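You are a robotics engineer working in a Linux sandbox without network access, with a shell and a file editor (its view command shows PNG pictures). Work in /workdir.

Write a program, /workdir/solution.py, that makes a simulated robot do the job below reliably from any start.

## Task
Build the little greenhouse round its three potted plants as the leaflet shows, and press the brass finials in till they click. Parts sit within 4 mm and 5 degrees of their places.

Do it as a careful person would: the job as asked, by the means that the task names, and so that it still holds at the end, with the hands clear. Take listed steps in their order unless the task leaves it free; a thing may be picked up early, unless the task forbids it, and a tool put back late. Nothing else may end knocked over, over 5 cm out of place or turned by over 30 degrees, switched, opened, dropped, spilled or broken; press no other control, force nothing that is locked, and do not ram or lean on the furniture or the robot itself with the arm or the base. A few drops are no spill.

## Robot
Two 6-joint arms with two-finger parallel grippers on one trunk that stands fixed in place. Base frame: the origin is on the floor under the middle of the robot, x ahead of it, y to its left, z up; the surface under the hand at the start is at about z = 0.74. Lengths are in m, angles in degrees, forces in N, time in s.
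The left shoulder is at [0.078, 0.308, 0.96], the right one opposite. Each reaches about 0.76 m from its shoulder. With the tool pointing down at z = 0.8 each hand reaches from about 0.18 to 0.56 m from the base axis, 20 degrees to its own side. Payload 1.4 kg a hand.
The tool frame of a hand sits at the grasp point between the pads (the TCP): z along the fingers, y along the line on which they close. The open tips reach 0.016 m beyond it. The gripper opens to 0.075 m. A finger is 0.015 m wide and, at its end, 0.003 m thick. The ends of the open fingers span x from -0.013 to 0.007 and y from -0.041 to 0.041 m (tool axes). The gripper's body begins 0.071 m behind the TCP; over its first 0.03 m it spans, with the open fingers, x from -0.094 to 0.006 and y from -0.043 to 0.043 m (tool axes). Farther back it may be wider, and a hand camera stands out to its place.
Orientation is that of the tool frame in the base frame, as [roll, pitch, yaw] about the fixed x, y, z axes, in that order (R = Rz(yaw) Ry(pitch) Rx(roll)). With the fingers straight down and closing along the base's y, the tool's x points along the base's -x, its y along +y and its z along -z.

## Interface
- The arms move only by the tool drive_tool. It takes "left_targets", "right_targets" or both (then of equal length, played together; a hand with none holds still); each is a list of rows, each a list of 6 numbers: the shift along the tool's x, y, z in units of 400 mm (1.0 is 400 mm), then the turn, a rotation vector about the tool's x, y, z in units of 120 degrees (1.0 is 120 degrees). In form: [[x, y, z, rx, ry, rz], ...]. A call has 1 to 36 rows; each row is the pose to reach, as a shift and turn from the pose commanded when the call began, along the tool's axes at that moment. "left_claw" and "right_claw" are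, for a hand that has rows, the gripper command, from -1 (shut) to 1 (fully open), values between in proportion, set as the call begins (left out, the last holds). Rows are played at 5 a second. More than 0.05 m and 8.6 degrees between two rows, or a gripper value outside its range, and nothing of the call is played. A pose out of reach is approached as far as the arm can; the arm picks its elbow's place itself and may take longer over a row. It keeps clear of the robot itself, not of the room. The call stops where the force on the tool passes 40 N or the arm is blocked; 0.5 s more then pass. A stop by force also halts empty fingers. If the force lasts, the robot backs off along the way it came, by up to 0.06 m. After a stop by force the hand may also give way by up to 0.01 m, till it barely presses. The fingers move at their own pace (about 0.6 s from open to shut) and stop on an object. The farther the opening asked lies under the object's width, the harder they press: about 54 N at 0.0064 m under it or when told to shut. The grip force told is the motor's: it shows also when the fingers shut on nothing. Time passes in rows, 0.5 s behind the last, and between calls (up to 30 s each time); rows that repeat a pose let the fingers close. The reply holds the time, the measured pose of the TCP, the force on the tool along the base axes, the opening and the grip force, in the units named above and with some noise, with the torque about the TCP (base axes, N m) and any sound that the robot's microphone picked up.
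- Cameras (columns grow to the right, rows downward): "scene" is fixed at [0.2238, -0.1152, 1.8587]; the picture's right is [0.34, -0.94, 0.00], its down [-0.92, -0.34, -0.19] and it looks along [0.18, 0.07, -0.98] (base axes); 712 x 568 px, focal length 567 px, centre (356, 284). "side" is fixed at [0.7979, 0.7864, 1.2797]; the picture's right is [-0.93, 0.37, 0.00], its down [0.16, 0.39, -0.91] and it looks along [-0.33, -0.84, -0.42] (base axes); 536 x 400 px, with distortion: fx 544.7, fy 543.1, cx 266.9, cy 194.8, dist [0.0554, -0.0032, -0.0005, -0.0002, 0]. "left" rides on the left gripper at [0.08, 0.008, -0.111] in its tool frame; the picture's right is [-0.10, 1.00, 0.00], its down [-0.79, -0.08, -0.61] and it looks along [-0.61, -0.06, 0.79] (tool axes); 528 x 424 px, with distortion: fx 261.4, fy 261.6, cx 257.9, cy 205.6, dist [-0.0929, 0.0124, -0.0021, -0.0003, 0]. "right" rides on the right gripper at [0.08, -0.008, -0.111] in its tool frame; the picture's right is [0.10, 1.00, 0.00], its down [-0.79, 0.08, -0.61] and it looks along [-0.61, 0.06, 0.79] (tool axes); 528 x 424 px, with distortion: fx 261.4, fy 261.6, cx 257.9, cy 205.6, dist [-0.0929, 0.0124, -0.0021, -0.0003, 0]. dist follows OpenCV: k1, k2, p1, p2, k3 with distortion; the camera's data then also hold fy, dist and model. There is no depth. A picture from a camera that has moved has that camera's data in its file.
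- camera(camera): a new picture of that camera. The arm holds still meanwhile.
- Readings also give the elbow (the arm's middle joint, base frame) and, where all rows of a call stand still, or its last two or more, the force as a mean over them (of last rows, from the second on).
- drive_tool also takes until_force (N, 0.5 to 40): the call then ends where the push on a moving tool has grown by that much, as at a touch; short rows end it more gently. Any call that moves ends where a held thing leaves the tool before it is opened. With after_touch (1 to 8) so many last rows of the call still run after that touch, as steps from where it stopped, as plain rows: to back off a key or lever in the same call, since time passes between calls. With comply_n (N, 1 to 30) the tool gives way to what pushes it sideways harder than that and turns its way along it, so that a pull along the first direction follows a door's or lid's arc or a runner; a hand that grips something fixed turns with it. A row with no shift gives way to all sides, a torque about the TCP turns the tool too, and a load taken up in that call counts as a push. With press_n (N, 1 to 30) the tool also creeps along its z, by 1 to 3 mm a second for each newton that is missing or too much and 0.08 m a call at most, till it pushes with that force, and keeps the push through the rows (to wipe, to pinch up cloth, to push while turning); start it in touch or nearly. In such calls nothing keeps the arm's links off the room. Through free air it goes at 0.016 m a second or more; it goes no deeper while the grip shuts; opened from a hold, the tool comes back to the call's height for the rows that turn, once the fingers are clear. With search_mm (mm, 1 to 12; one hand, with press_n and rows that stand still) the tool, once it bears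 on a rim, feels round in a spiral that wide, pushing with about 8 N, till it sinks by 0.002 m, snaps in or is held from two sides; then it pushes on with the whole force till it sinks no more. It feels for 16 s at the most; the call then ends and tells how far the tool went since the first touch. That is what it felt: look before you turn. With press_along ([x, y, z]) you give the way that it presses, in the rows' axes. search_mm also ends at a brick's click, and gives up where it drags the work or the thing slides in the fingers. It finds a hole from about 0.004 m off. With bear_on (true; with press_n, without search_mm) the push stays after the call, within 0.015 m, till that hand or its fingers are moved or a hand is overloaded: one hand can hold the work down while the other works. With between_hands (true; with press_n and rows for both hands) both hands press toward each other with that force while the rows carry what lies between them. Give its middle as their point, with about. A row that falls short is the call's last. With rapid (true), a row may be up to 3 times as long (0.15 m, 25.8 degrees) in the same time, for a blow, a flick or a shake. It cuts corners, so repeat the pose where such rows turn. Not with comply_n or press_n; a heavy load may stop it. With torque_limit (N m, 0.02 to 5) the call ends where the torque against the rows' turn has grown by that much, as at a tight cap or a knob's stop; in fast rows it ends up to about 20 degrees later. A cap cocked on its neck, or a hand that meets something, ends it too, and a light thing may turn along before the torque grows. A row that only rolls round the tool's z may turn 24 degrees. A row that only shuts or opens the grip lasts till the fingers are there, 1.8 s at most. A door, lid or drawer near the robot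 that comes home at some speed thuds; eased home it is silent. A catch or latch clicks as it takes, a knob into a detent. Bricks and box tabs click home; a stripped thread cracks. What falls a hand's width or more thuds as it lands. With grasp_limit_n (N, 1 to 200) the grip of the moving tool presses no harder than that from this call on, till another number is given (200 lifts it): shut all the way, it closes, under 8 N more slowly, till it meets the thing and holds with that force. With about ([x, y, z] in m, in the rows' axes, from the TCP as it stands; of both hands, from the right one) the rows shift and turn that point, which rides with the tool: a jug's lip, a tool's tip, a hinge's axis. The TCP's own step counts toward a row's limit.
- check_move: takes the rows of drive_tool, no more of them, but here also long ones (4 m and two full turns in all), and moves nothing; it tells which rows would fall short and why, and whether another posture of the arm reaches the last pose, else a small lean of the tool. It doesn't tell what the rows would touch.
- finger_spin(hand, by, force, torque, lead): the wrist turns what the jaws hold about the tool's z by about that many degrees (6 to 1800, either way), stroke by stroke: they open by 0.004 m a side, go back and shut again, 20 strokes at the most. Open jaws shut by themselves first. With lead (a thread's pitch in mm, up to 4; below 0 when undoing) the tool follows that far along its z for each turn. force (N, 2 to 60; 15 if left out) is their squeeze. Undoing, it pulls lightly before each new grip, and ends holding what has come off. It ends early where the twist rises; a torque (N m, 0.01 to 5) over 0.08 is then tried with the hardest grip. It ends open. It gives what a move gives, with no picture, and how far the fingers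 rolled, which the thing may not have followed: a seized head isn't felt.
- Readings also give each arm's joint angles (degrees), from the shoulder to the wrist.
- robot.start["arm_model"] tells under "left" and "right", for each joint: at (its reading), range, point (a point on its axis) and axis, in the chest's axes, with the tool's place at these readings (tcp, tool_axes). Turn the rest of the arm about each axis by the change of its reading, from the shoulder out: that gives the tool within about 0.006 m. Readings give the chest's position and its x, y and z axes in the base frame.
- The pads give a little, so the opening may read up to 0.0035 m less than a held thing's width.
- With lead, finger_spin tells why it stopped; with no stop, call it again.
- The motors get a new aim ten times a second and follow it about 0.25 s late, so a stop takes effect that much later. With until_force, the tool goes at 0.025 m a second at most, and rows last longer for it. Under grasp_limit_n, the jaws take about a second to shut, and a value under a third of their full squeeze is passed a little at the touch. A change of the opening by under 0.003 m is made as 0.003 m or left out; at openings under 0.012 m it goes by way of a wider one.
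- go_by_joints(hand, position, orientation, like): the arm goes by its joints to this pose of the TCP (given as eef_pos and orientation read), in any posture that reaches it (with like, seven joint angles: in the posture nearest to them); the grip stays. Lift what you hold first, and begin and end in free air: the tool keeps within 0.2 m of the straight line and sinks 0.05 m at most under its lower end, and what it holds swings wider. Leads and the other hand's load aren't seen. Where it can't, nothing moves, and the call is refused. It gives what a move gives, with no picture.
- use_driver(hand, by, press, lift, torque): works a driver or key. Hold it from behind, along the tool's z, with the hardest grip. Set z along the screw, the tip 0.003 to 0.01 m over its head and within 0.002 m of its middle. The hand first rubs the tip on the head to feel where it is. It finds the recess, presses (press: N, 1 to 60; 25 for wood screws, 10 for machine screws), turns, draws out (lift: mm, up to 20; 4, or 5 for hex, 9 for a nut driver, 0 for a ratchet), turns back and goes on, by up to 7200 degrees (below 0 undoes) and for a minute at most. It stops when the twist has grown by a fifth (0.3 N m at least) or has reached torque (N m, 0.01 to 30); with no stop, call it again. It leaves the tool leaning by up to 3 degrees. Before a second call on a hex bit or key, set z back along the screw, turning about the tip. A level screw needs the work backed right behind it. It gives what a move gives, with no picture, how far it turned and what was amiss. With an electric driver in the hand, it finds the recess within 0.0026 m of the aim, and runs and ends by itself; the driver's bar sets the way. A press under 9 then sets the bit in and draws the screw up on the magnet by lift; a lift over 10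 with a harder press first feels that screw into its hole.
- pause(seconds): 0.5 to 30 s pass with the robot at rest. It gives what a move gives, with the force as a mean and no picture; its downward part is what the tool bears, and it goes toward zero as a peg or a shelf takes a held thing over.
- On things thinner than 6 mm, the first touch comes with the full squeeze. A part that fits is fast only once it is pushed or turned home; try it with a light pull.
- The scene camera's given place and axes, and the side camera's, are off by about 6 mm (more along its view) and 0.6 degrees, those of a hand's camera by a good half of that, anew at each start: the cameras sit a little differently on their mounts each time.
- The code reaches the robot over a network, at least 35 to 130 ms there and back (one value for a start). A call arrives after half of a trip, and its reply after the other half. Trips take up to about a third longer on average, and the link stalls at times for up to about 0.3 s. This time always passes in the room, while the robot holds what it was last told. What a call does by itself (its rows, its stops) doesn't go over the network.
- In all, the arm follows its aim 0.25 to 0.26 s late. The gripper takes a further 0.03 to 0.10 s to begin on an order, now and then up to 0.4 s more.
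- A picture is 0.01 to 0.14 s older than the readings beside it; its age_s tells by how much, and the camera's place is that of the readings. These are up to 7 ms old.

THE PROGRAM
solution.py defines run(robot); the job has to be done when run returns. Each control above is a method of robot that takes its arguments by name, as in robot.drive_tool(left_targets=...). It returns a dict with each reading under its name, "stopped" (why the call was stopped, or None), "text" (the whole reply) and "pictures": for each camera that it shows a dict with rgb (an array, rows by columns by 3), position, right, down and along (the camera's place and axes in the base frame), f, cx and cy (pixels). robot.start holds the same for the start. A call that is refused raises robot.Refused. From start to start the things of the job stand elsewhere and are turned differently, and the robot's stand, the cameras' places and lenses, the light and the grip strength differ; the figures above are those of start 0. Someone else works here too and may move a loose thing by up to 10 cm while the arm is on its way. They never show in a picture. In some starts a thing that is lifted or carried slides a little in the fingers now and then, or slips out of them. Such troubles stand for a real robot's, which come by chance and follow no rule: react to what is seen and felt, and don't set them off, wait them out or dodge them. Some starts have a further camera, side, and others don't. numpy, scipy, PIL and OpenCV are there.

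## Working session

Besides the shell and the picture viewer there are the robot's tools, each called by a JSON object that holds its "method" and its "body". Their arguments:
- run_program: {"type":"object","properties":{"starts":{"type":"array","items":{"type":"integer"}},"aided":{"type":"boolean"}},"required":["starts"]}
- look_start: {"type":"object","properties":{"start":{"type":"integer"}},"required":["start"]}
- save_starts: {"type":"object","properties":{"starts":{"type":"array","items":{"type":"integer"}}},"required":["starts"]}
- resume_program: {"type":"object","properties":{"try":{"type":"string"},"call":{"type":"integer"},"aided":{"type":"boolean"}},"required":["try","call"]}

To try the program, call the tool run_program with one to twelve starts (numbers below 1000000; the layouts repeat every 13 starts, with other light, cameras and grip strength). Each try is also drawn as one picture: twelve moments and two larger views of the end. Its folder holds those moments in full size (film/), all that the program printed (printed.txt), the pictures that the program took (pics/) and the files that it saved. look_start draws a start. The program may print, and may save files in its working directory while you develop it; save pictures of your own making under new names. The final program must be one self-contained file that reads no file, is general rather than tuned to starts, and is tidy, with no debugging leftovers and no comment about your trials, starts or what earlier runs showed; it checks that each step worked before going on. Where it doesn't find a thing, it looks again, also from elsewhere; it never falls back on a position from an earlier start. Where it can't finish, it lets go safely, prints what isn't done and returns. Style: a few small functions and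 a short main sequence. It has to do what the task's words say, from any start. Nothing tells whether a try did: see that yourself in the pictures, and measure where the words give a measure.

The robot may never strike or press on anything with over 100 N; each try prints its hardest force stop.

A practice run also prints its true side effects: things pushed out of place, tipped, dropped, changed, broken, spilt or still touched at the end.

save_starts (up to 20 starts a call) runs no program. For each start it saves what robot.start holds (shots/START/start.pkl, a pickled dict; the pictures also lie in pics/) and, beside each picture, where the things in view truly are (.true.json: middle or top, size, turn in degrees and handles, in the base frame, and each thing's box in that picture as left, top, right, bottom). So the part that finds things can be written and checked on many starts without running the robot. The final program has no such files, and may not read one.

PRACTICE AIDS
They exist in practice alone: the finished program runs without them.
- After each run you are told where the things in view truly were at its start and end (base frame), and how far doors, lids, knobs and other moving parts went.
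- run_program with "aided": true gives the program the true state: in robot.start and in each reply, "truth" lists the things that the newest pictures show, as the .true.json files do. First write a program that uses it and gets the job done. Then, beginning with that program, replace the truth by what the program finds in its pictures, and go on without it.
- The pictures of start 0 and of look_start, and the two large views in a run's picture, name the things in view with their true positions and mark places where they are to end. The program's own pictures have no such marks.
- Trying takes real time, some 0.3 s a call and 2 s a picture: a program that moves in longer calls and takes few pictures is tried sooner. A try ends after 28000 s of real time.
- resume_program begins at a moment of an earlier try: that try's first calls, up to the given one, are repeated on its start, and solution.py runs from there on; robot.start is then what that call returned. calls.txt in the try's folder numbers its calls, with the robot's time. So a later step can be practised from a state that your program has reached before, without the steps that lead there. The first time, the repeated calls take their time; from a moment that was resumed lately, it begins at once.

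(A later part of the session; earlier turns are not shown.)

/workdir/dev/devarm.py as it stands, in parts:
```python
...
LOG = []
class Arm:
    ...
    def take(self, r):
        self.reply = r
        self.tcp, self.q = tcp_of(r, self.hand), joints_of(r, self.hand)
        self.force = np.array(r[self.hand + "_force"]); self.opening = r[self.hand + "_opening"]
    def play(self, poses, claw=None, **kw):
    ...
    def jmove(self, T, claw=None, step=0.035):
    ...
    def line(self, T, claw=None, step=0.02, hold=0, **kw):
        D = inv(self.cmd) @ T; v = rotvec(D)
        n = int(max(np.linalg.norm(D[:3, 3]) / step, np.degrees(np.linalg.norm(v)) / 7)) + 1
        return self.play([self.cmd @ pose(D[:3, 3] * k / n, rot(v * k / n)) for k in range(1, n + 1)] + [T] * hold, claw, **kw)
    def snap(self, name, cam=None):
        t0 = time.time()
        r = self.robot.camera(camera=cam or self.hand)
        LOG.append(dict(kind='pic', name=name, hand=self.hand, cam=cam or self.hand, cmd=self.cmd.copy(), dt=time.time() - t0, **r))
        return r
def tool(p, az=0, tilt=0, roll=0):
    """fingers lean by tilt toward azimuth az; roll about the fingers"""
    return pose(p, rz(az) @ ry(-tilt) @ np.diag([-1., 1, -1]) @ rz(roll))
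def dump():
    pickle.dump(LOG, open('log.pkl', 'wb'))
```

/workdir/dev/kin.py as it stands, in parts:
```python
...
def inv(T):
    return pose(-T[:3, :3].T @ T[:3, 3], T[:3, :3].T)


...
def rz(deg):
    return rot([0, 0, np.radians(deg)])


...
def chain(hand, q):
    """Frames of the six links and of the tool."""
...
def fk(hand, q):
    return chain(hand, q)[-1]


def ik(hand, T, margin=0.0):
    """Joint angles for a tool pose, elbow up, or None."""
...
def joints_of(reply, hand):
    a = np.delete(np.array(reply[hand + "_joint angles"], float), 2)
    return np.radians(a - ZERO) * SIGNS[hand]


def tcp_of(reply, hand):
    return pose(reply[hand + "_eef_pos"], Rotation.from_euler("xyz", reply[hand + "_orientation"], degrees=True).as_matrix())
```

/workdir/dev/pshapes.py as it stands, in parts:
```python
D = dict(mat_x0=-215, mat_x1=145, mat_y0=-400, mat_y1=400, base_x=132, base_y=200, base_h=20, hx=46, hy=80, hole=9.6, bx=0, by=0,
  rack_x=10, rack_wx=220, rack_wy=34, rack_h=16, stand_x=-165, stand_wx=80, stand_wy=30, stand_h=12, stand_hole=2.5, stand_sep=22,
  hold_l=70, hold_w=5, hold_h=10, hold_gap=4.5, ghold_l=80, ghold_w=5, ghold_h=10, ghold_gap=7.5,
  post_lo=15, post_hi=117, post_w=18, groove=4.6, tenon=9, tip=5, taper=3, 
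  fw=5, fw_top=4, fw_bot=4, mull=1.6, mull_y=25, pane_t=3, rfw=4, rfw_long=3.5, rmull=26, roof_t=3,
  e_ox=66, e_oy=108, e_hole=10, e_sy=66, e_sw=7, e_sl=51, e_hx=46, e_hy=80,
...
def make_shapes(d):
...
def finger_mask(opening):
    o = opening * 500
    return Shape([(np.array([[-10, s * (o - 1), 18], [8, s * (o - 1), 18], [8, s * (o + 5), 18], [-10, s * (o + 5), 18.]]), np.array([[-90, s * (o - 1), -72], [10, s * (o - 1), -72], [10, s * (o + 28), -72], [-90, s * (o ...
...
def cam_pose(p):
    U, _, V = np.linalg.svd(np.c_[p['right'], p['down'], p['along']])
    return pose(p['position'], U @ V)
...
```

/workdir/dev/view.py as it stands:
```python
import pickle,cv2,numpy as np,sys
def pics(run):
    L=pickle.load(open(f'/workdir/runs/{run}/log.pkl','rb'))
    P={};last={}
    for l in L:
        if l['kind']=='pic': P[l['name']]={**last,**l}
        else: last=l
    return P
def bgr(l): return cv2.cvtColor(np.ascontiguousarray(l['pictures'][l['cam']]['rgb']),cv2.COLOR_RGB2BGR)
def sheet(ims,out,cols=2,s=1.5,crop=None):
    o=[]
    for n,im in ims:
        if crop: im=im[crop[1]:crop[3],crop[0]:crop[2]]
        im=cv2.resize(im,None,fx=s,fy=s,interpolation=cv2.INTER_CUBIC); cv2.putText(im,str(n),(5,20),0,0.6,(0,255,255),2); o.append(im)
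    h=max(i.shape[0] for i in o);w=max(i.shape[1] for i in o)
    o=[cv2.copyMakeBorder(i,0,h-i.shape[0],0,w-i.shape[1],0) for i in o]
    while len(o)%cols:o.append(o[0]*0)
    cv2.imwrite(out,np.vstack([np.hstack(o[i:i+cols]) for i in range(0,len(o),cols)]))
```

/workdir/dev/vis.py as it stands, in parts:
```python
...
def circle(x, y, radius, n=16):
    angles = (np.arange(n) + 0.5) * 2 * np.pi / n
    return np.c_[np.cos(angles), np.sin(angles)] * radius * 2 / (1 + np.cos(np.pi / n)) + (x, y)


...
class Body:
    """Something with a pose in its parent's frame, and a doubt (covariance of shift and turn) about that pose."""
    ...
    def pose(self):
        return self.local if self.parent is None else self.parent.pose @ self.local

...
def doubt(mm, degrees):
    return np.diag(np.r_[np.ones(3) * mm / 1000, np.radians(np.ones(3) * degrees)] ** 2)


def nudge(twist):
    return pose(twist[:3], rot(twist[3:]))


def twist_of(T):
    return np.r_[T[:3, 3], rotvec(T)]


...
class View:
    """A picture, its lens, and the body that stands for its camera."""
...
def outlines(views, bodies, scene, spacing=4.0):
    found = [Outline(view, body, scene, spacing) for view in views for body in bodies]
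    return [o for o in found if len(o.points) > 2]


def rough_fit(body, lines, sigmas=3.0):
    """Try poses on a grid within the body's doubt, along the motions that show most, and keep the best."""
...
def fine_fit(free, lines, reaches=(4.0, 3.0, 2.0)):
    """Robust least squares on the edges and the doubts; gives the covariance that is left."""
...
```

```bash
cd /workdir; cat > dev/c1.py <<'E'
exec(open('/workdir/dev/b1.py').read().split("if __name__")[0])
from scipy.optimize import least_squares
d,cams=pickle.load(open('/workdir/dev/bundle1.pkl','rb'))
P=pics('003_start1')
for h in('left','right'):
    N=[n for n in cams if P[n]['cam']==h]
    M0=inv(tcp_of(P[N[0]],h))@cam_pose(P[N[0]]['pictures'][h])
    Q=[ik(h,cam_pose(P[n]['pictures'][h])@inv(M0)) for n in N]
    def f(x):
        return np.concatenate([twist_of(inv(fk(h,q+x[:6])@nudge(x[6:12])@M0)@cams[n])*np.r_[[1000]*3,[180/np.pi*4]*3] for n,q in zip(N,Q)]+[x[:6]/0.05,x[6:9]/0.002,x[9:12]/0.006])
    r=least_squares(f,np.zeros(12));x=r.x
    print(h,np.degrees(x[:6]),x[6:9]*1000,np.degrees(x[9:]))
    for n,q,e in zip(N,Q,r.fun[:-12].reshape(-1,6)):
        qt=ik(h,cams[n]@inv(nudge(x[6:12])@M0))
        print(f'{n:12s}',e[:3],e[3:]/4,' dq',np.degrees(qt-q),' lag',np.degrees(q-ik(h,P[n]['cmd'])),' q',np.degrees(q).round())
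E
python3 dev/c1.py
```

```text
left [-0.2  -0.59  1.1  -0.68 -0.12  2.12] [ 3.47 -1.19 -1.44] [ 0.18 -0.37  0.06]
stand        [ 0.37  0.44 -0.51] [-0.44 -0.03 -0.09]  dq [-0.08 -0.92  1.1  -0.74 -0.32  2.19]  lag [ 0.2  -3.07 -2.02  1.81 -0.94  0.97]  q [10. 22. 29. 46.  1. 10.]
post_top     [ 1.68 -1.53  1.16] [-0.58 -0.12 -0.22]  dq [ 0.11 -0.91  1.68 -1.46 -0.41  2.33]  lag [ 0.51 -1.56  1.28 -0.11 -0.8   0.86]  q [  7.  40. -22.  86.   1.   7.]
post_side    [-0.37  1.11 -1.28] [ 0.39 -0.09  0.07]  dq [-0.35 -0.69  0.89  0.01  0.04  2.12]  lag [-0.12 -0.77 -0.68  1.8   0.6  -0.61]  q [12. -3. 51. 18. -4. 10.]
post_side2   [0.15 1.33 0.5 ] [ 0.22 -0.01  0.18]  dq [-0.39 -0.85  1.44 -0.99  0.05  2.03]  lag [-0.28 -0.96 -1.03  0.66  1.17 -0.64]  q [ 12.  35.  -5.  62. -13. 103.]
gable        [-0.41  1.1  -0.73] [ 0.26  0.1  -0.06]  dq [-0.22 -0.49  0.78 -0.2  -0.13  2.  ]  lag [ 0.15 -1.01 -0.47  1.52 -0.77  0.84]  q [-19.  11.  37.  42.  -1. -18.]
gable3       [-1.39 -0.35  0.77] [-0.39  0.05  0.17]  dq [-0.47 -0.71  1.21 -1.07 -0.03  1.94]  lag [-0.29 -1.   -0.93  1.59  0.67 -0.66]  q [-13.  35.   3.  71.  -3. -12.]
gable4       [ 0.37  0.64 -0.38] [ 0.12  0.09 -0.22]  dq [-0.22 -0.41  0.77 -0.43 -0.02  1.86]  lag [ 0.48 -0.8  -0.63  1.09 -0.52 -0.55]  q [-24.  12.  34.  45.   4.  65.]
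pane         [-0.58  0.03 -1.23] [0.25 0.   0.31]  dq [-0.4  -0.62  1.04 -0.32  0.06  2.16]  lag [-0.29 -1.05 -0.94  1.48  0.7   0.62]  q [-13.  29.  -1.  62.   1. -13.]
pane2        [-0.65 -0.77 -0.22] [0.15 0.07 0.06]  dq [-0.27 -0.76  1.54 -0.82  0.    2.05]  lag [ 0.02 -0.96 -0.99  1.39  0.48 -0.61]  q [-13.  47. -30.  76.   1.   6.]
pane3        [ 0.25 -1.9   0.81] [ 0.01 -0.11 -0.41]  dq [-0.01 -0.26  0.93 -0.54 -0.18  2.01]  lag [ 0.55  1.99 -1.16  1.24 -0.6  -0.68]  q [-21.  43. -26.  79.   9.  67.]
fin          [ 0.2  -0.51  0.32] [-0.13 -0.1   0.2 ]  dq [-0.25 -0.71  1.33 -0.92 -0.1   2.3 ]  lag [-0.23 -0.37 -0.17  0.95  0.48  0.73]  q [ -2.  37. -10.  79.   0.  -1.]
right [ 1.28  1.87 -2.05  1.72 -1.73  0.48] [-1.24 -4.68  0.86] [-0.08  0.45  0.11]
base_top     [-3.6   2.27  2.42] [-0.12 -0.35  0.16]  dq [ 0.75  2.87 -3.84  2.4  -1.99  0.3 ]  lag [-0.5  -0.02 -0.06  0.64 -0.24  0.49]  q [ 32.  58. -41.  79.   1.  13.]
base_near    [-1.99  2.34 -0.13] [-0.1   0.   -0.04]  dq [ 1.07  2.39 -3.43  2.47 -1.77  0.24]  lag [ 0.39 -1.84 -0.45  0.98  0.53  0.73]  q [ 31.  58. -34.  70.   1.   1.]
base_obl     [-1.74  0.29 -0.13] [ 0.51 -0.05 -0.23]  dq [ 1.15  2.33 -2.75  2.41 -2.01  0.21]  lag [ 0.36 -0.49 -0.45  1.26 -0.66  0.59]  q [ 31.  49. -20.  52.   1.  -9.]
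eaves_top    [-1.11  2.11 -1.03] [-0.49  0.15  0.3 ]  dq [ 1.08  2.24 -3.49  2.31 -1.45  0.44]  lag [ 0.09 -0.64 -2.21  1.72  0.18 -0.52]  q [  4.  66. -51.  86.   1.   3.]
eaves_near   [ 1.58  1.75 -0.83] [0.03 0.24 0.17]  dq [ 1.44  2.02 -2.72  2.29 -1.44  0.63]  lag [ 0.35 -1.01 -0.7   1.06  0.53  0.91]  q [  2.  56. -28.  61.   1.   2.]
eaves_side   [ 2.57 -0.42 -0.64] [0.29 0.23 0.  ]  dq [ 1.65  1.91 -1.99  1.93 -1.69  0.71]  lag [ 0.28 -0.95 -0.99  2.    0.46  0.8 ]  q [ 0. 31. 15. 24.  0.  1.]
roof         [ 0.1  -0.41 -0.19] [ 0.08 -0.    0.19]  dq [ 1.23  1.85 -1.95  1.71 -1.62  0.58]  lag [ 0.02 -0.8  -0.62  1.21  0.39 -0.68]  q [ 9. 34. 13. 42.  0.  8.]
roof2        [ 1.31  1.34 -0.54] [-0.41  0.13  0.09]  dq [ 1.41  1.89 -2.57  1.8  -1.55  0.61]  lag [ 0.13 -1.4  -0.32  0.96 -0.5   0.68]  q [  8.  58. -28.  80.   2.   8.]
ridge        [ 0.88 -3.18 -1.12] [ 0.22 -0.03 -0.19]  dq [ 1.85  2.11 -1.96  1.63 -1.59  0.93]  lag [-0.19 -0.36 -1.17  1.52  0.76 -0.99]  q [-23.  24.  31.  35.   1.  67.]
ridge2       [ 2.37 -4.31 -0.48] [0.02 0.29 0.15]  dq [ 2.06  1.77 -1.63  0.95 -1.37  1.28]  lag [-0.11 -0.76 -0.81  1.29 -0.57  0.09]  q [-31.  31.  21.  48.  17.  58.]
ridge3       [-0.08 -1.71  0.47] [ 0.26 -0.34 -0.31]  dq [ 1.32  2.39 -2.14  1.86 -1.68  0.67]  lag [-0.81 -0.58 -1.25  1.95  1.2  -1.02]  q [-16.  16.  41.  28. -18.  73.]
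pot          [-1.47 -0.04  2.49] [-0.06 -0.43 -0.22]  dq [ 1.01  2.22 -2.14  1.6  -2.19  0.31]  lag [ 0.   -0.99 -0.96  1.58 -0.49  0.6 ]  q [30. 28. 10. 52. -0. 31.]
```

```bash
cd /workdir; cat > dev/e2.py <<'E'
def run(robot):
    L, R = Arm(robot, 'left'), Arm(robot, 'right')
    # fingers over the bright table
    L.jmove(tool((0.30, 0.50, 0.92), 30, -10)); R.jmove(tool((0.5, -0.1, 0.95), 20, 35))
    for c in (1, 0.33, -0.33, -0.8, -1):
        for a in (L, R):
            a.play([a.cmd] * 5, c); a.snap(f'own_{a.hand}_{c}')
    R.jmove(tool((0.33, -0.08, 0.86), 0, 0), 1)
    for k, (p, az, tilt) in enumerate([((0.33, 0.08, 0.90), -90, 55), ((0.26, 0.08, 0.92), -70, 50), ((0.43, 0.06, 0.91), -115, 50)]):
        T = tool(p, az, tilt)
        if ik('left', T) is None: print('no', k); continue
        L.jmove(T, 1)
        for j, az2 in enumerate((0, 60, 100, -45, -80)):
            T = tool((0.33, -0.08, 0.86), az2, 0)
            if az2 < -40 and k: continue
            if az2 < -40: T = tool((0.33, -0.16, 0.86), az2, 0)
            if ik('right', T) is None: continue
            R.jmove(T); L.snap(f'other_{k}_{j}')
        R.jmove(tool((0.33, -0.08, 0.86), 0, 0), 1)
    L.jmove(tool((0.28, 0.45, 0.95), 30, 0))
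    # staircases
    R.jmove(tool((0.42, -0.05, 0.87), 30, 20))
    q0 = ik('right', R.cmd)
    stair = list(np.arange(0.3, 3.1, 0.3)) + list(np.arange(2.7, -3.1, -0.3)) + list(np.arange(-2.7, 2.5, 0.3))
    for k, s in enumerate(stair):
        R.play([fk('right', q0 + np.radians(s) * np.array([1, 1, -1, 1.5, 1, 1]))]); LOG[-1]['tag'] = 'stair'
        if k % 2 == 0: R.snap(f'stair_{k}')
    for k in range(3):
        r = robot.pause(seconds=2); R.take(r); print(np.degrees(R.q - ik('right', R.cmd)).round(2))
    dump()
E
cat dev/kin.py dev/devarm.py dev/e2.py > solution.py
```

```text
(no output)
```

{"method": "run_program", "body": {"starts": [9,4]}}

```text
start 9: the program ran to its end; ended at 119 s after 128 calls; force stops 0; side effects: none; picture: runs/004_start9/film.png
truly, at the start (base frame, m): small aloe pot middle [0.271, 0.096, 0.778], turned -54.0 degrees; small moss pot middle [0.247, -0.067, 0.778], turned -82.0 degrees; small houseleek pot middle [0.443, 0.176, 0.778], turned -101.0 degrees; corner post middle [0.56, 0.4, 0.816], turned -90.0 degrees; corner post middle [0.5, 0.4, 0.816], turned -90.0 degrees; corner post middle [0.44, 0.4, 0.816], turned -90.0 degrees; corner post middle [0.38, 0.4, 0.816], turned -90.0 degrees; wide pane middle [0.57, 0.26, 0.798], turned -90.0 degrees; narrow pane middle [0.466, 0.26, 0.798], turned -90.0 degrees; wide pane middle [0.518, 0.26, 0.798], turned -90.0 degrees; narrow pane middle [0.414, 0.26, 0.798], turned -90.0 degrees; eaves frame middle [0.525, -0.22, 0.755], turned -90.0 degrees; ridge bar middle [0.347, -0.325, 0.758], turned 0.0 degrees; gable middle [0.355, 0.26, 0.776], turned -90.0 degrees; roof pane middle [0.395, -0.19, 0.758], turned -90.0 degrees; gable middle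 [0.295, 0.26, 0.776], turned -90.0 degrees
truly, at the end (base frame, m): small aloe pot middle [0.271, 0.096, 0.778], turned -54.0 degrees; small moss pot middle [0.247, -0.067, 0.778], turned -82.0 degrees; small houseleek pot middle [0.443, 0.176, 0.778], turned -101.0 degrees; corner post middle [0.56, 0.4, 0.816], turned -90.0 degrees; corner post middle [0.5, 0.4, 0.816], turned -90.0 degrees; corner post middle [0.44, 0.4, 0.816], turned -90.0 degrees; corner post middle [0.38, 0.4, 0.816], turned -91.0 degrees; wide pane middle [0.57, 0.26, 0.798], turned -90.0 degrees; narrow pane middle [0.466, 0.26, 0.798], turned -90.0 degrees; wide pane middle [0.518, 0.26, 0.798], turned -90.0 degrees; narrow pane middle [0.414, 0.26, 0.798], turned -90.0 degrees; eaves frame middle [0.525, -0.22, 0.755], turned -90.0 degrees; ridge bar middle [0.347, -0.325, 0.758], turned 0.0 degrees; gable middle [0.355, 0.26, 0.776], turned -90.0 degrees; roof pane middle [0.395, -0.19, 0.758], turned -90.0 degrees; gable middle [0.295, 0.26, 0.776], turned -90.0 degrees
[-0.45 -1.2   0.95 -0.42 -0.61 -0.76]
[-0.45 -1.2   0.85 -0.42 -0.61 -0.76]
[-0.35 -1.2   0.75 -0.42 -0.61 -0.76]

start 4: the program ran to its end; ended at 124 s after 128 calls; force stops 0; side effects: none; picture: runs/004_start4/film.png
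truly, at the start (base frame, m): small aloe pot middle [0.358, -0.1, 0.778], turned -91.0 degrees; small moss pot middle [0.226, -0.097, 0.769], turned -84.0 degrees; small houseleek pot middle [0.248, 0.111, 0.778], turned 76.0 degrees; corner post middle [0.56, 0.3, 0.816], turned -90.0 degrees; corner post middle [0.5, 0.3, 0.816], turned -90.0 degrees; corner post middle [0.44, 0.3, 0.816], turned -90.0 degrees; corner post middle [0.38, 0.3, 0.816], turned -90.0 degrees; wide pane middle [0.57, 0.16, 0.798], turned -90.0 degrees; narrow pane middle [0.466, 0.16, 0.798], turned -90.0 degrees; wide pane middle [0.518, 0.16, 0.798], turned -90.0 degrees; narrow pane middle [0.414, 0.16, 0.798], turned -90.0 degrees; eaves frame middle [0.525, -0.32, 0.755], turned -90.0 degrees; ridge bar middle [0.347, -0.425, 0.758], turned 0.0 degrees; gable middle [0.355, 0.16, 0.776], turned -90.0 degrees; roof pane middle [0.42, -0.281, 0.758], turned 86.0 degrees; gable middle [0.295, 0.16, 0.776], turned -90.0 degrees
truly, at the end (base frame, m): small aloe pot middle [0.358, -0.1, 0.778], turned -91.0 degrees; small moss pot middle [0.226, -0.097, 0.769], turned -84.0 degrees; small houseleek pot middle [0.248, 0.111, 0.778], turned 76.0 degrees; corner post middle [0.56, 0.3, 0.816], turned -90.0 degrees; corner post middle [0.5, 0.3, 0.816], turned -90.0 degrees; corner post middle [0.44, 0.3, 0.816], turned -90.0 degrees; corner post middle [0.38, 0.3, 0.816], turned -90.0 degrees; wide pane middle [0.57, 0.16, 0.798], turned -90.0 degrees; narrow pane middle [0.466, 0.16, 0.798], turned -90.0 degrees; wide pane middle [0.518, 0.16, 0.798], turned -90.0 degrees; narrow pane middle [0.414, 0.16, 0.798], turned -90.0 degrees; eaves frame middle [0.525, -0.32, 0.755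], turned -90.0 degrees; ridge bar middle [0.347, -0.425, 0.758], turned 0.0 degrees; gable middle [0.355, 0.16, 0.776], turned -90.0 degrees; roof pane middle [0.42, -0.281, 0.758], turned 86.0 degrees; gable middle [0.295, 0.16, 0.776], turned -90.0 degrees
[-0.35 -1.4   1.15 -1.12 -0.81 -0.46]
[-0.35 -1.4   1.15 -1.12 -0.81 -0.46]
[-0.35 -1.4   1.05 -1.12 -0.81 -0.46]
```

```bash
cd /workdir; python3 - <<'E'
import sys; sys.path.insert(0,'/workdir/dev')
from view import *
from kin import *
np.set_printoptions(precision=2,suppress=True,linewidth=200)
im=np.full((700,1500,3),255,np.uint8)
for r,run in enumerate(['004_start9','004_start4']):
    L=pickle.load(open(f'runs/{run}/log.pkl','rb'))
    S=[l for l in L if l.get('tag')]
    C=np.degrees([ik('right',l['cmd']) for l in S]);Q=np.degrees([joints_of(l,'right') for l in S])
    c0=C[19]
    for j in range(6):
        f=lambda a:(int(125+250*j+(a[0]-c0[j])*26),int(175+350*r-(a[1]-c0[j])*36))
        cv2.line(im,f((c0[j]-4,c0[j]-4)),f((c0[j]+4,c0[j]+4)),(200,200,200))
        for k in range(len(S)):
            cv2.circle(im,f((C[k,j],Q[k,j])),2,(255-5*k,0,5*k),-1)
            if k: cv2.line(im,f((C[k-1,j],Q[k-1,j])),f((C[k,j],Q[k,j])),(0,150,0))
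    print((Q-C)[[8,9,26,27,28,29,45,46,47]])
cv2.imwrite('v/a.png',im)
P=pics('004_start9')
sheet([(n,bgr(P[n])) for n in P if n.startswith('other') or n in('own_left_-1','own_left_-0.33')][:12],'v/b.png',3,1)
E
```

```text
[[-0.45 -1.4   1.15 -0.57 -0.81 -0.86]
 [-0.25 -1.3   1.05 -0.62 -1.01 -0.86]
 [ 0.55  2.   -1.15  1.13  0.79  0.74]
 [ 0.65  1.9  -0.95  1.08  0.59  0.94]
 [ 0.45  2.1  -1.15  1.33  0.79  0.94]
 [ 0.55  1.9  -0.95  0.98  0.79  0.74]
 [-0.55 -1.3   1.15 -0.82 -0.71 -0.76]
 [-0.35 -1.2   1.15 -0.87 -1.01 -0.76]
 [-0.45 -1.2   0.95 -0.62 -0.71 -0.86]]
[[-0.25 -1.4   1.25 -0.87 -0.81 -0.36]
 [-0.25 -1.7   1.45 -1.22 -0.91 -0.36]
 [ 0.35  1.9  -0.95  1.03  0.69  0.54]
 [ 0.15  1.9  -0.95  1.18  0.89  0.34]
 [ 0.35  1.9  -0.65  0.73  0.79  0.34]
 [ 0.45  2.1  -0.85  0.98  0.59  0.64]
 [-0.45 -1.4   1.15 -0.92 -0.61 -0.56]
 [-0.25 -1.2   0.95 -0.77 -0.71 -0.56]
 [-0.35 -1.5   1.15 -1.12 -0.81 -0.56]]
```

View /workdir/v/a.png

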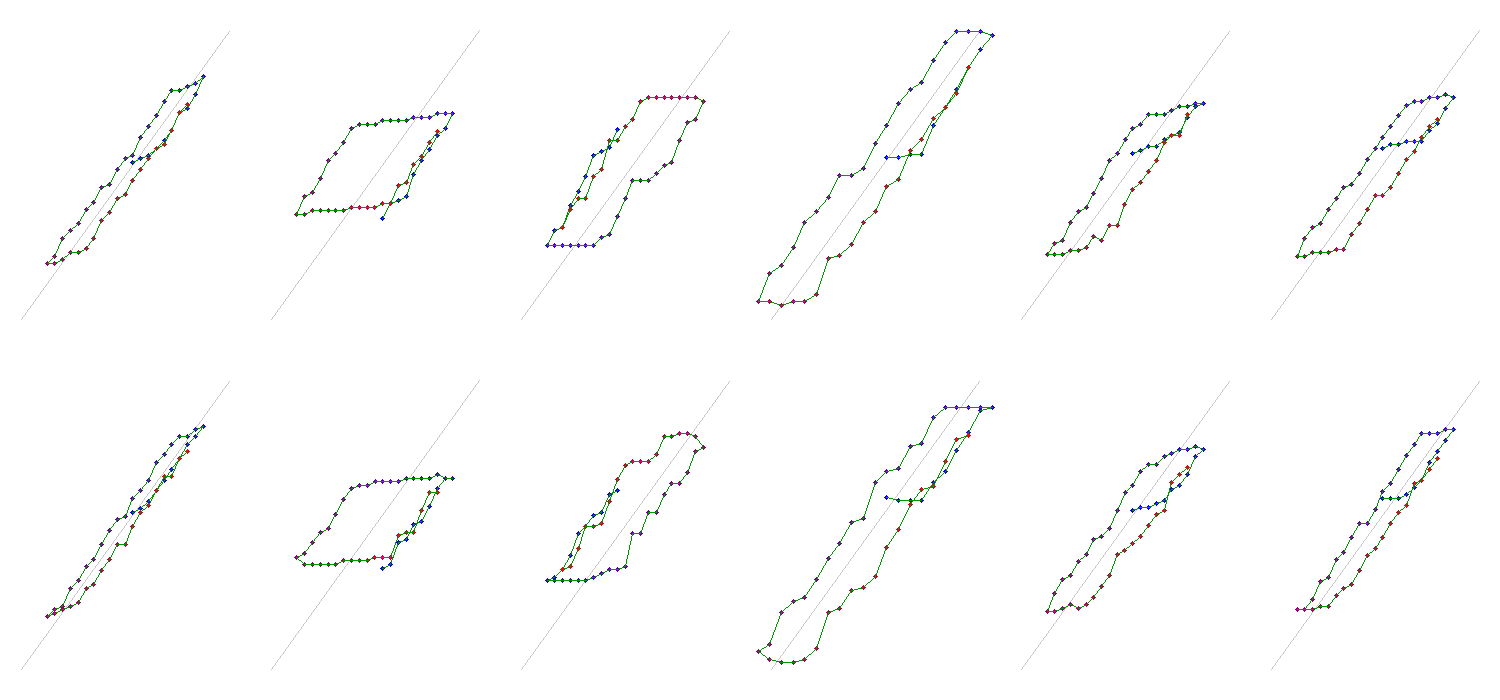

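View /workdir/v/b.png

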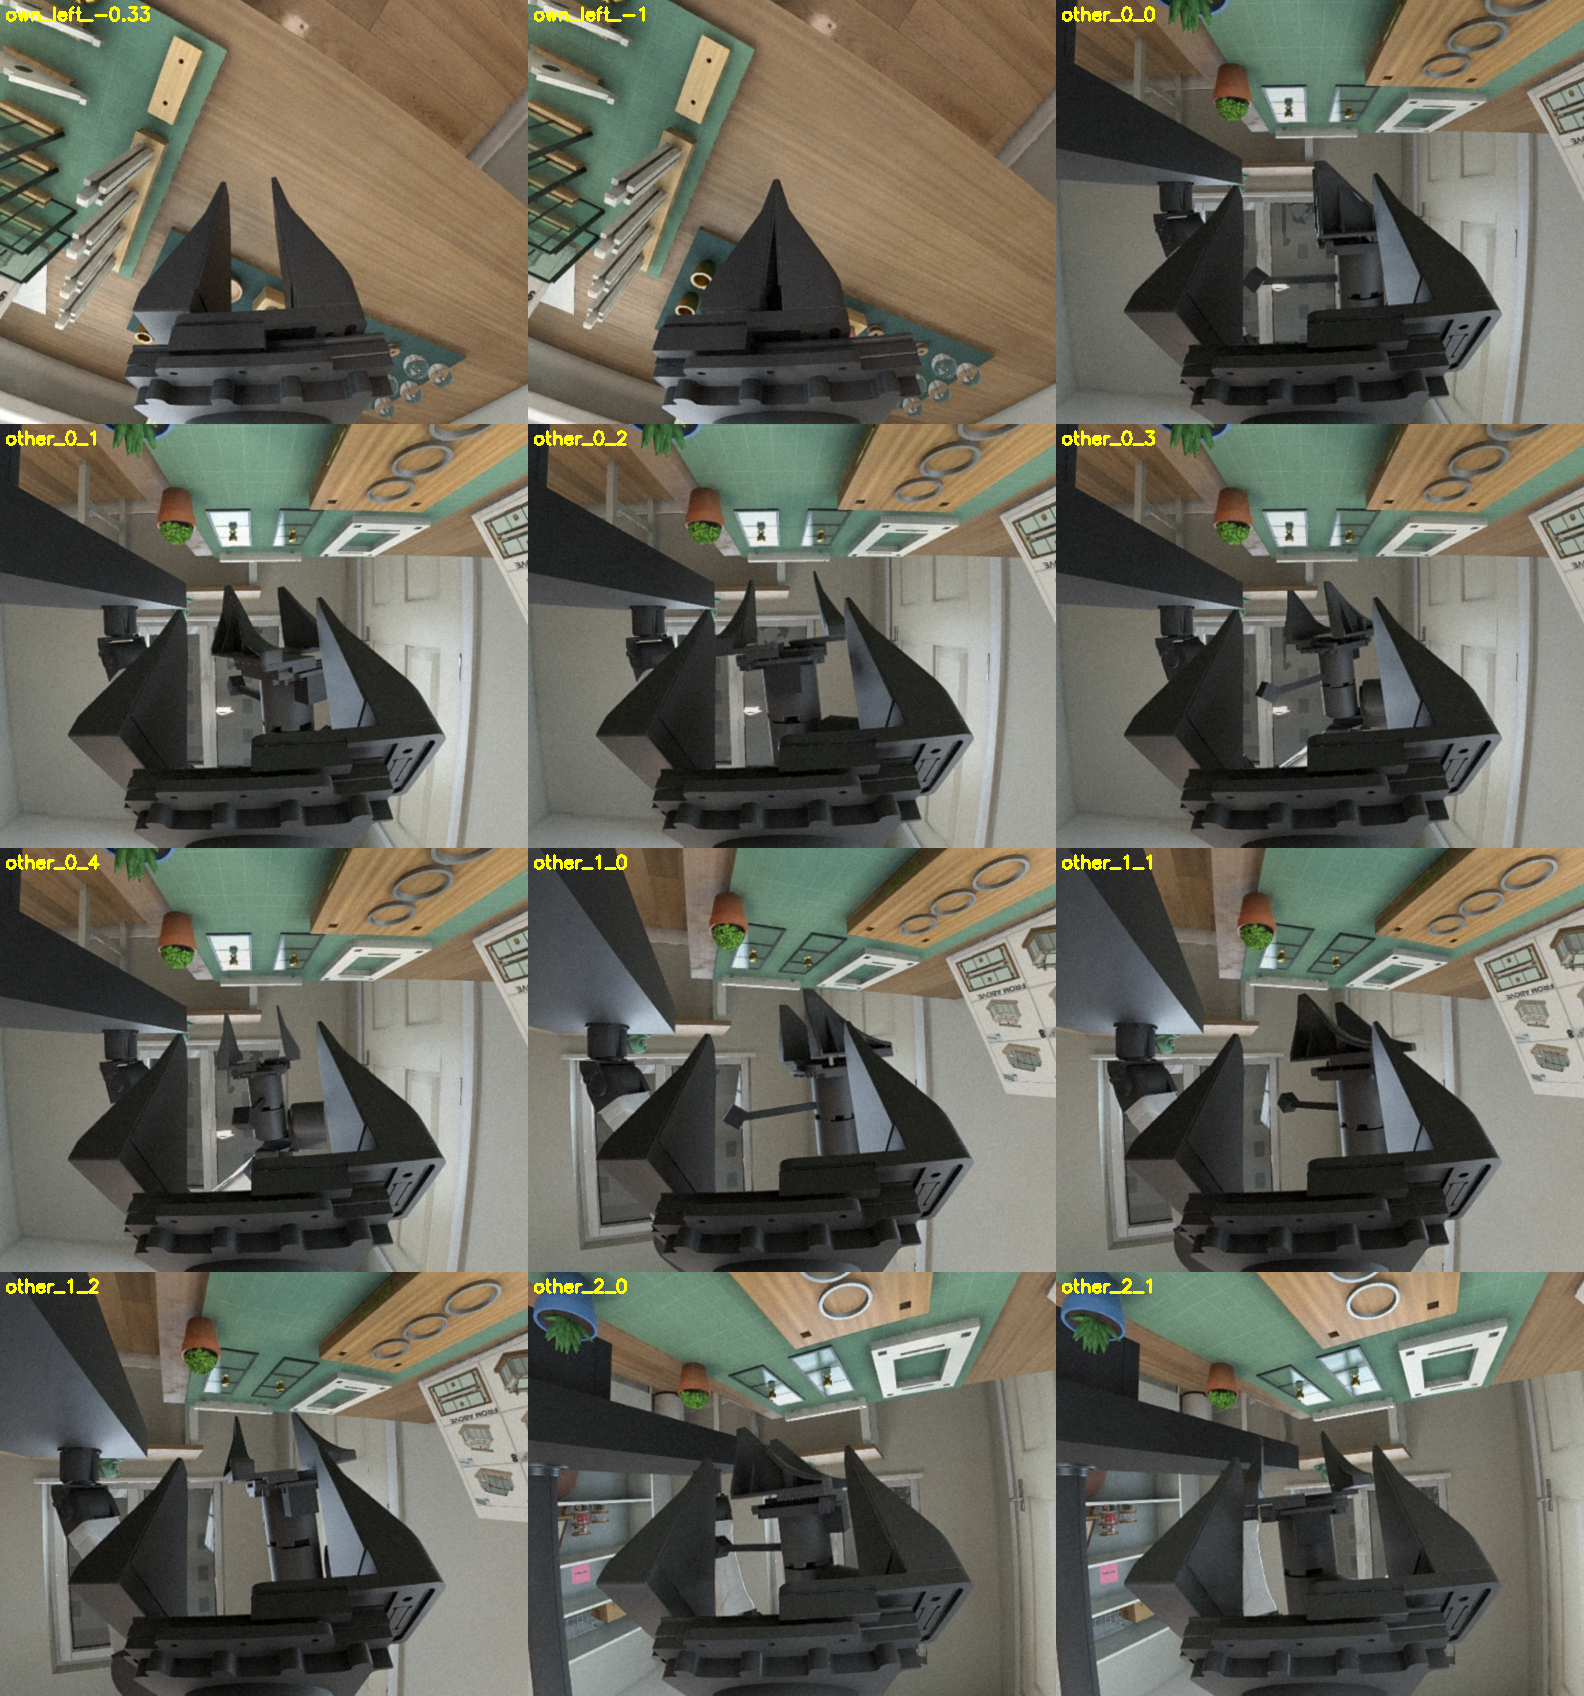

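```bash
cd /workdir; cat >> dev/pshapes.py <<'E'
D.update(base_h=21,hole=9,rack_h=17,stand_x=-162.5,stand_wx=81,stand_h=9,stand_hole=2.2,stand_sep=22.5,hold_w=6,hold_h=16,hold_gap=3.9,ghold_w=6,ghold_gap=6.7,post_lo=16,post_hi=115.7,groove=3.4,tenon=9.2,tip=6.4,taper=2,
 fw=6.4,fw_top=4,fw_bot=4,mull=2,pane_t=2.4,rfw=4,rfw_long=4,roof_t=2.8,e_ox=68,e_oy=110,e_sw=6.2,r_ny=66,r_nw=8,r_hy=76,r_hole=4.6,g_z1=19.7,g_x1=61.5,g_notch=6.8,g_nz=44,g_stop=24.6,g_dz=27,g_dr=7.5,g_top=53.6,
 ring_r=21.6,ring_h=1.6,ring_in=16.5,pot_r0=15,pot_r1=21.2,pot_h=38,knob_r=6.1,knob_n=4)
def truth_world(S, start):
    import json, glob
    T = {}
    for f in glob.glob(f'/workdir/shots/{start % 13}/pics/*.true.json'):
        for t in json.load(open(f))['things']: T[(t['name'], tuple(t['centre']))] = t
    w = max(t['centre'] for t in T.values() if t['name'] == 'wide pane')
    kit = Body('kit', S['kit'], None, pose((w[0] - 0.11, w[1] - 0.225, 0.749)))
    B = [kit, Body('base', S['base'], kit)]
    names = {'corner post': 'post', 'wide pane': 'wide', 'narrow pane': 'narrow', 'gable': 'gable', 'eaves frame': 'eaves', 'ridge bar': 'ridge', 'roof pane': 'roof', 'small aloe pot': 'blue', 'small moss pot': 'red', 'small houseleek pot': 'yellow'}
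    for t in T.values():
        n = names[t['name']]
        B.append(Body(n, S[n], kit, inv(kit.pose) @ pose((*t['centre'][:2], t['foot_top_z'][0]), rz(t['yaw'] + 90))))
    return kit, B, Body('table', S['table'], kit)
def locate(l, B, table, prev=None):
    p = l['pictures'][l['cam']]; h = l['cam']
    mov = Body('hand', finger_mask(l[h + '_opening'])); T = tcp_of(l, h); mov.put(None, T, doubt(8, 2.5))
    eye = Body('eye', None, mov, inv(T) @ cam_pose(p)); scene = B + [table, mov]
    v = View(p, eye); v.raw = p['rgb']
    if prev is None: rough_fit(mov, outlines([v], B, scene, 8))
    else: mov.local = T @ prev
    fine_fit([mov], outlines([v], B, scene), (6, 4)); L = outlines([v], B, scene); fine_fit([mov], L)
    return v, mov, L, scene
E
cat > dev/c2.py <<'E'
exec(open('/workdir/dev/b1.py').read().split("if __name__")[0])
S=make_shapes(D)
im=np.full((1000,1500,3),255,np.uint8)
for r,(run,st) in enumerate([('004_start9',9),('004_start4',4)]):
    kit,B,table=truth_world(S,st);P=pics(run);prev=None;Q=[];G=[];C=[];X=[]
    for n,l in P.items():
        if not n.startswith('stair'): continue
        v,mov,L,_=locate(l,B,table,prev)
        if prev is None: M0=v.eye.local
        prev=inv(mov.expected)@mov.local
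        Q.append(ik('right',cam_pose(l['pictures']['right'])@inv(M0)));G.append(ik('right',v.eye.pose@inv(M0)));C.append(ik('right',l['cmd']))
    Q,G,C=np.degrees(Q),np.degrees(G),np.degrees(C)
    E=G-Q;E-=E.mean(0)
    for j in range(6):
        f=lambda a:(int(125+250*j+(a[0]-Q[:,j].mean())*30),int(250+500*r-a[1]*500))
        for y in(-.2,0,.2): cv2.line(im,f((Q[:,j].mean()-3,y)),f((Q[:,j].mean()+3,y)),(200,200,200))
        for k in range(len(Q)):
            cv2.circle(im,f((Q[k,j],E[k,j])),3,(255-10*k,0,10*k),-1)
            if k: cv2.line(im,f((Q[k-1,j],E[k-1,j])),f((Q[k,j],E[k,j])),(0,150,0))
cv2.imwrite('/workdir/v/a.png',im)
E
python3 dev/c2.py
```

```text
(no output)
```

View /workdir/v/a.png

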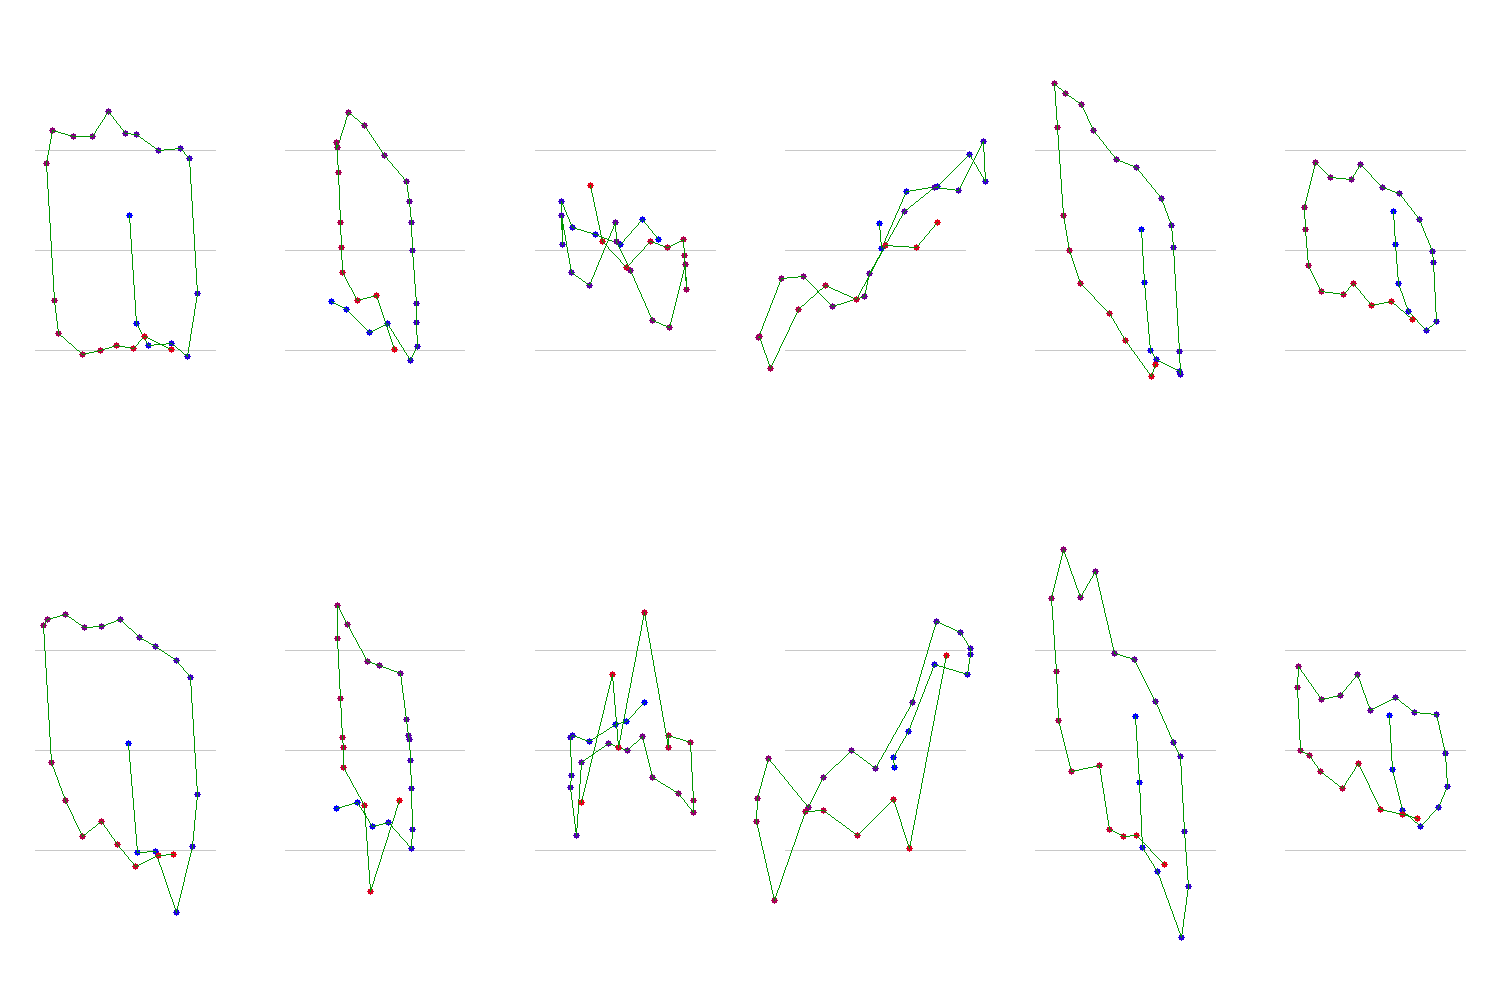

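```bash
cd /workdir; cat > dev/e3.py <<'E'
def run(robot):
    R = Arm(robot, 'right')
    R.jmove(tool((0.42, -0.05, 0.87), 30, 20))
    q0 = ik('right', R.cmd)
    for j in range(5):
        e = np.eye(6)[j]
        R.play([fk('right', q0 + np.radians(s) * e) for s in (1, 2, 3, 3.3, 3.5, 3.5)])
        for k in range(28):
            R.play([fk('right', q0 + np.radians(3.5 + 0.07 * k) * e)]); LOG[-1]['tag'] = f's{j}'
        R.jmove(fk('right', q0))
    rng = np.random.default_rng(0)
    d = np.radians([0.4, 1.6, 1.1, 1.0, 0.8, 0.6])
    for mode in range(2):
        q = q0.copy()
        for k in range(20):
            q = q0 + np.radians(rng.uniform(-0.5, 0.5, 6))
            if mode == 0: amp = [2.2, -2.2, 2.0, -1.9, 1.8, -1.7, 1.6, -1.5, 1.4, -1.3, 1.2, -1.1, 1.0, -0.9, 0]
            else: amp = [1.5, 1.5, -1.4, -1.4, 1.3, 1.3, -1.2, -1.2, 1.1, 1.1, -1.0, -1.0, 0.9, 0.9, -0.8, -0.8, 0]
            R.play([fk('right', q + a * d * [1, 1, -1, 1, 1, 1]) for a in amp]); LOG[-1]['tag'] = f'd{mode}'
    dump()
E
cat dev/kin.py dev/devarm.py dev/e3.py > solution.py
```

```text
(no output)
```

{"method": "run_program", "body": {"starts": [9]}}

```text
start 9: the program ran to its end; ended at 278 s after 191 calls; force stops 0; side effects: none; picture: runs/005_start9/film.png
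truly, at the start (base frame, m): small aloe pot middle [0.271, 0.096, 0.778], turned -54.0 degrees; small moss pot middle [0.247, -0.067, 0.778], turned -82.0 degrees; small houseleek pot middle [0.443, 0.176, 0.778], turned -101.0 degrees; corner post middle [0.56, 0.4, 0.816], turned -90.0 degrees; corner post middle [0.5, 0.4, 0.816], turned -90.0 degrees; corner post middle [0.44, 0.4, 0.816], turned -90.0 degrees; corner post middle [0.38, 0.4, 0.816], turned -90.0 degrees; wide pane middle [0.57, 0.26, 0.798], turned -90.0 degrees; narrow pane middle [0.466, 0.26, 0.798], turned -90.0 degrees; wide pane middle [0.518, 0.26, 0.798], turned -90.0 degrees; narrow pane middle [0.414, 0.26, 0.798], turned -90.0 degrees; eaves frame middle [0.525, -0.22, 0.755], turned -90.0 degrees; ridge bar middle [0.347, -0.325, 0.758], turned 0.0 degrees; gable middle [0.355, 0.26, 0.776], turned -90.0 degrees; roof pane middle [0.395, -0.19, 0.758], turned -90.0 degrees; gable middle [0.295, 0.26, 0.776], turned -90.0 degrees
truly, at the end (base frame, m): small aloe pot middle [0.271, 0.096, 0.778], turned -54.0 degrees; small moss pot middle [0.247, -0.067, 0.778], turned -82.0 degrees; small houseleek pot middle [0.443, 0.176, 0.778], turned -101.0 degrees; corner post middle [0.56, 0.4, 0.816], turned -90.0 degrees; corner post middle [0.5, 0.4, 0.816], turned -90.0 degrees; corner post middle [0.44, 0.4, 0.816], turned -90.0 degrees; corner post middle [0.38, 0.4, 0.816], turned -90.0 degrees; wide pane middle [0.57, 0.26, 0.798], turned -90.0 degrees; narrow pane middle [0.466, 0.26, 0.798], turned -90.0 degrees; wide pane middle [0.518, 0.26, 0.798], turned -90.0 degrees; narrow pane middle [0.414, 0.26, 0.798], turned -90.0 degrees; eaves frame middle [0.525, -0.22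, 0.755], turned -90.0 degrees; ridge bar middle [0.347, -0.325, 0.758], turned 0.0 degrees; gable middle [0.355, 0.26, 0.776], turned -90.0 degrees; roof pane middle [0.395, -0.19, 0.758], turned -90.0 degrees; gable middle [0.295, 0.26, 0.776], turned -90.0 degrees
```

```bash
cd /workdir; python3 - <<'E'
import sys,glob; sys.path.insert(0,'/workdir/dev')
from view import *
from kin import *
np.set_printoptions(precision=2,suppress=True,linewidth=220)
L=pickle.load(open(sorted(glob.glob('runs/*/log.pkl'))[-1],'rb'))
for j in range(5):
    S=[l for l in L if l.get('tag')==f's{j}']
    q=joints_of(S[0],'right');F=chain('right',q);ax=F[j][:3,[2,1,1,1,2,0][j]];v=np.cross(ax,F[-1][:3,3]-F[j][:3,3])
    P=np.array([l['right_eef_pos'] for l in S]);print(j,round(np.linalg.norm(v),2),np.degrees((P-P[0])@v/(v@v)))
for m in range(2):
    S=[l for l in L if l.get('tag')==f'd{m}']
    E=np.degrees([joints_of(l,'right')-ik('right',l['cmd']) for l in S]);X=np.array([l['right_eef_pos']-l['cmd'][:3,3] for l in S])*1000
    print(m,E.mean(0),E.std(0),X.mean(0),X.std(0),S[1]['time']-S[0]['time'])
E
```

```text
0 0.44 [0.   0.01 0.02 0.02 0.12 0.13 0.19 0.27 0.4  0.41 0.42 0.49 0.58 0.8  0.81 0.9  0.99 1.03 1.11 1.13 1.24 1.26 1.32 1.38 1.39 1.5  1.52 1.63]
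1 0.43 [0.   0.01 0.01 0.03 0.05 0.05 0.55 0.56 0.56 0.57 0.57 0.57 0.58 0.59 0.6  0.62 0.82 0.85 0.86 0.88 0.89 0.92 1.68 1.69 1.69 1.7  1.7  1.71]
2 0.42 [0.   0.3  0.59 0.59 0.86 0.86 0.86 0.88 1.06 1.18 1.21 1.41 1.42 1.52 1.53 1.63 1.69 1.75 1.88 1.97 1.97 1.98 2.15 2.29 2.29 2.41 2.7  2.71]
3 0.24 [ 0.   -0.02 -0.04 -0.04 -0.12 -0.12  0.55  0.53  0.51  0.49  0.48  0.47  0.47  0.45  1.12  1.1   1.09  1.06  1.07  1.04  1.01  1.01  1.53  1.55  1.53  1.52  1.48  1.66]
4 0.17 [0.   0.01 0.04 0.08 0.11 0.31 0.51 0.62 0.65 0.68 0.71 0.87 1.02 1.03 1.09 1.07 1.1  1.18 1.21 1.46 1.48 1.49 1.49 1.68 1.68 1.75 1.86 1.92]
0 [ 0.31  0.55 -0.3   0.68 -0.47  0.35] [0.14 0.22 0.2  0.13 0.14 0.24] [-2.37 -0.1  -2.97] [1.01 0.9  1.47] 3.5
1 [ 0.32  0.33 -0.23  0.64 -0.57  0.33] [0.08 0.17 0.33 0.23 0.05 0.17] [-2.34 -0.24 -1.83] [0.87 0.83 1.07] 4.0
```

```bash
cd /workdir; python3 - <<'E'
import sys,glob; sys.path.insert(0,'/workdir/dev')
from view import *
P=pics('004_start9');Q=pics('004_start4');R=pics('003_start1')
g=lambda im:(255*(im/255.)**0.55).astype('u1')
o=[(n,g(bgr(Z[n]))[y:y+150,x:x+170][::-1,::-1]) for Z,n,x,y in [(P,'other_0_0',225,150),(Q,'other_0_0',225,150),(P,'other_2_0',170,140),(P,'other_0_2',170,135),(P,'other_1_2',190,135),(P,'other_1_0',200,130)]]
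o+=[(n,g(bgr(R[n]))[y:y+75,x:x+85].repeat(2,0).repeat(2,1)) for n,x,y in [('gable3',443,225),('pane2',443,0),('post_side2',190,205)]]
sheet(o,'v/a.png',3,3)
E
```

```text
(no output)
```

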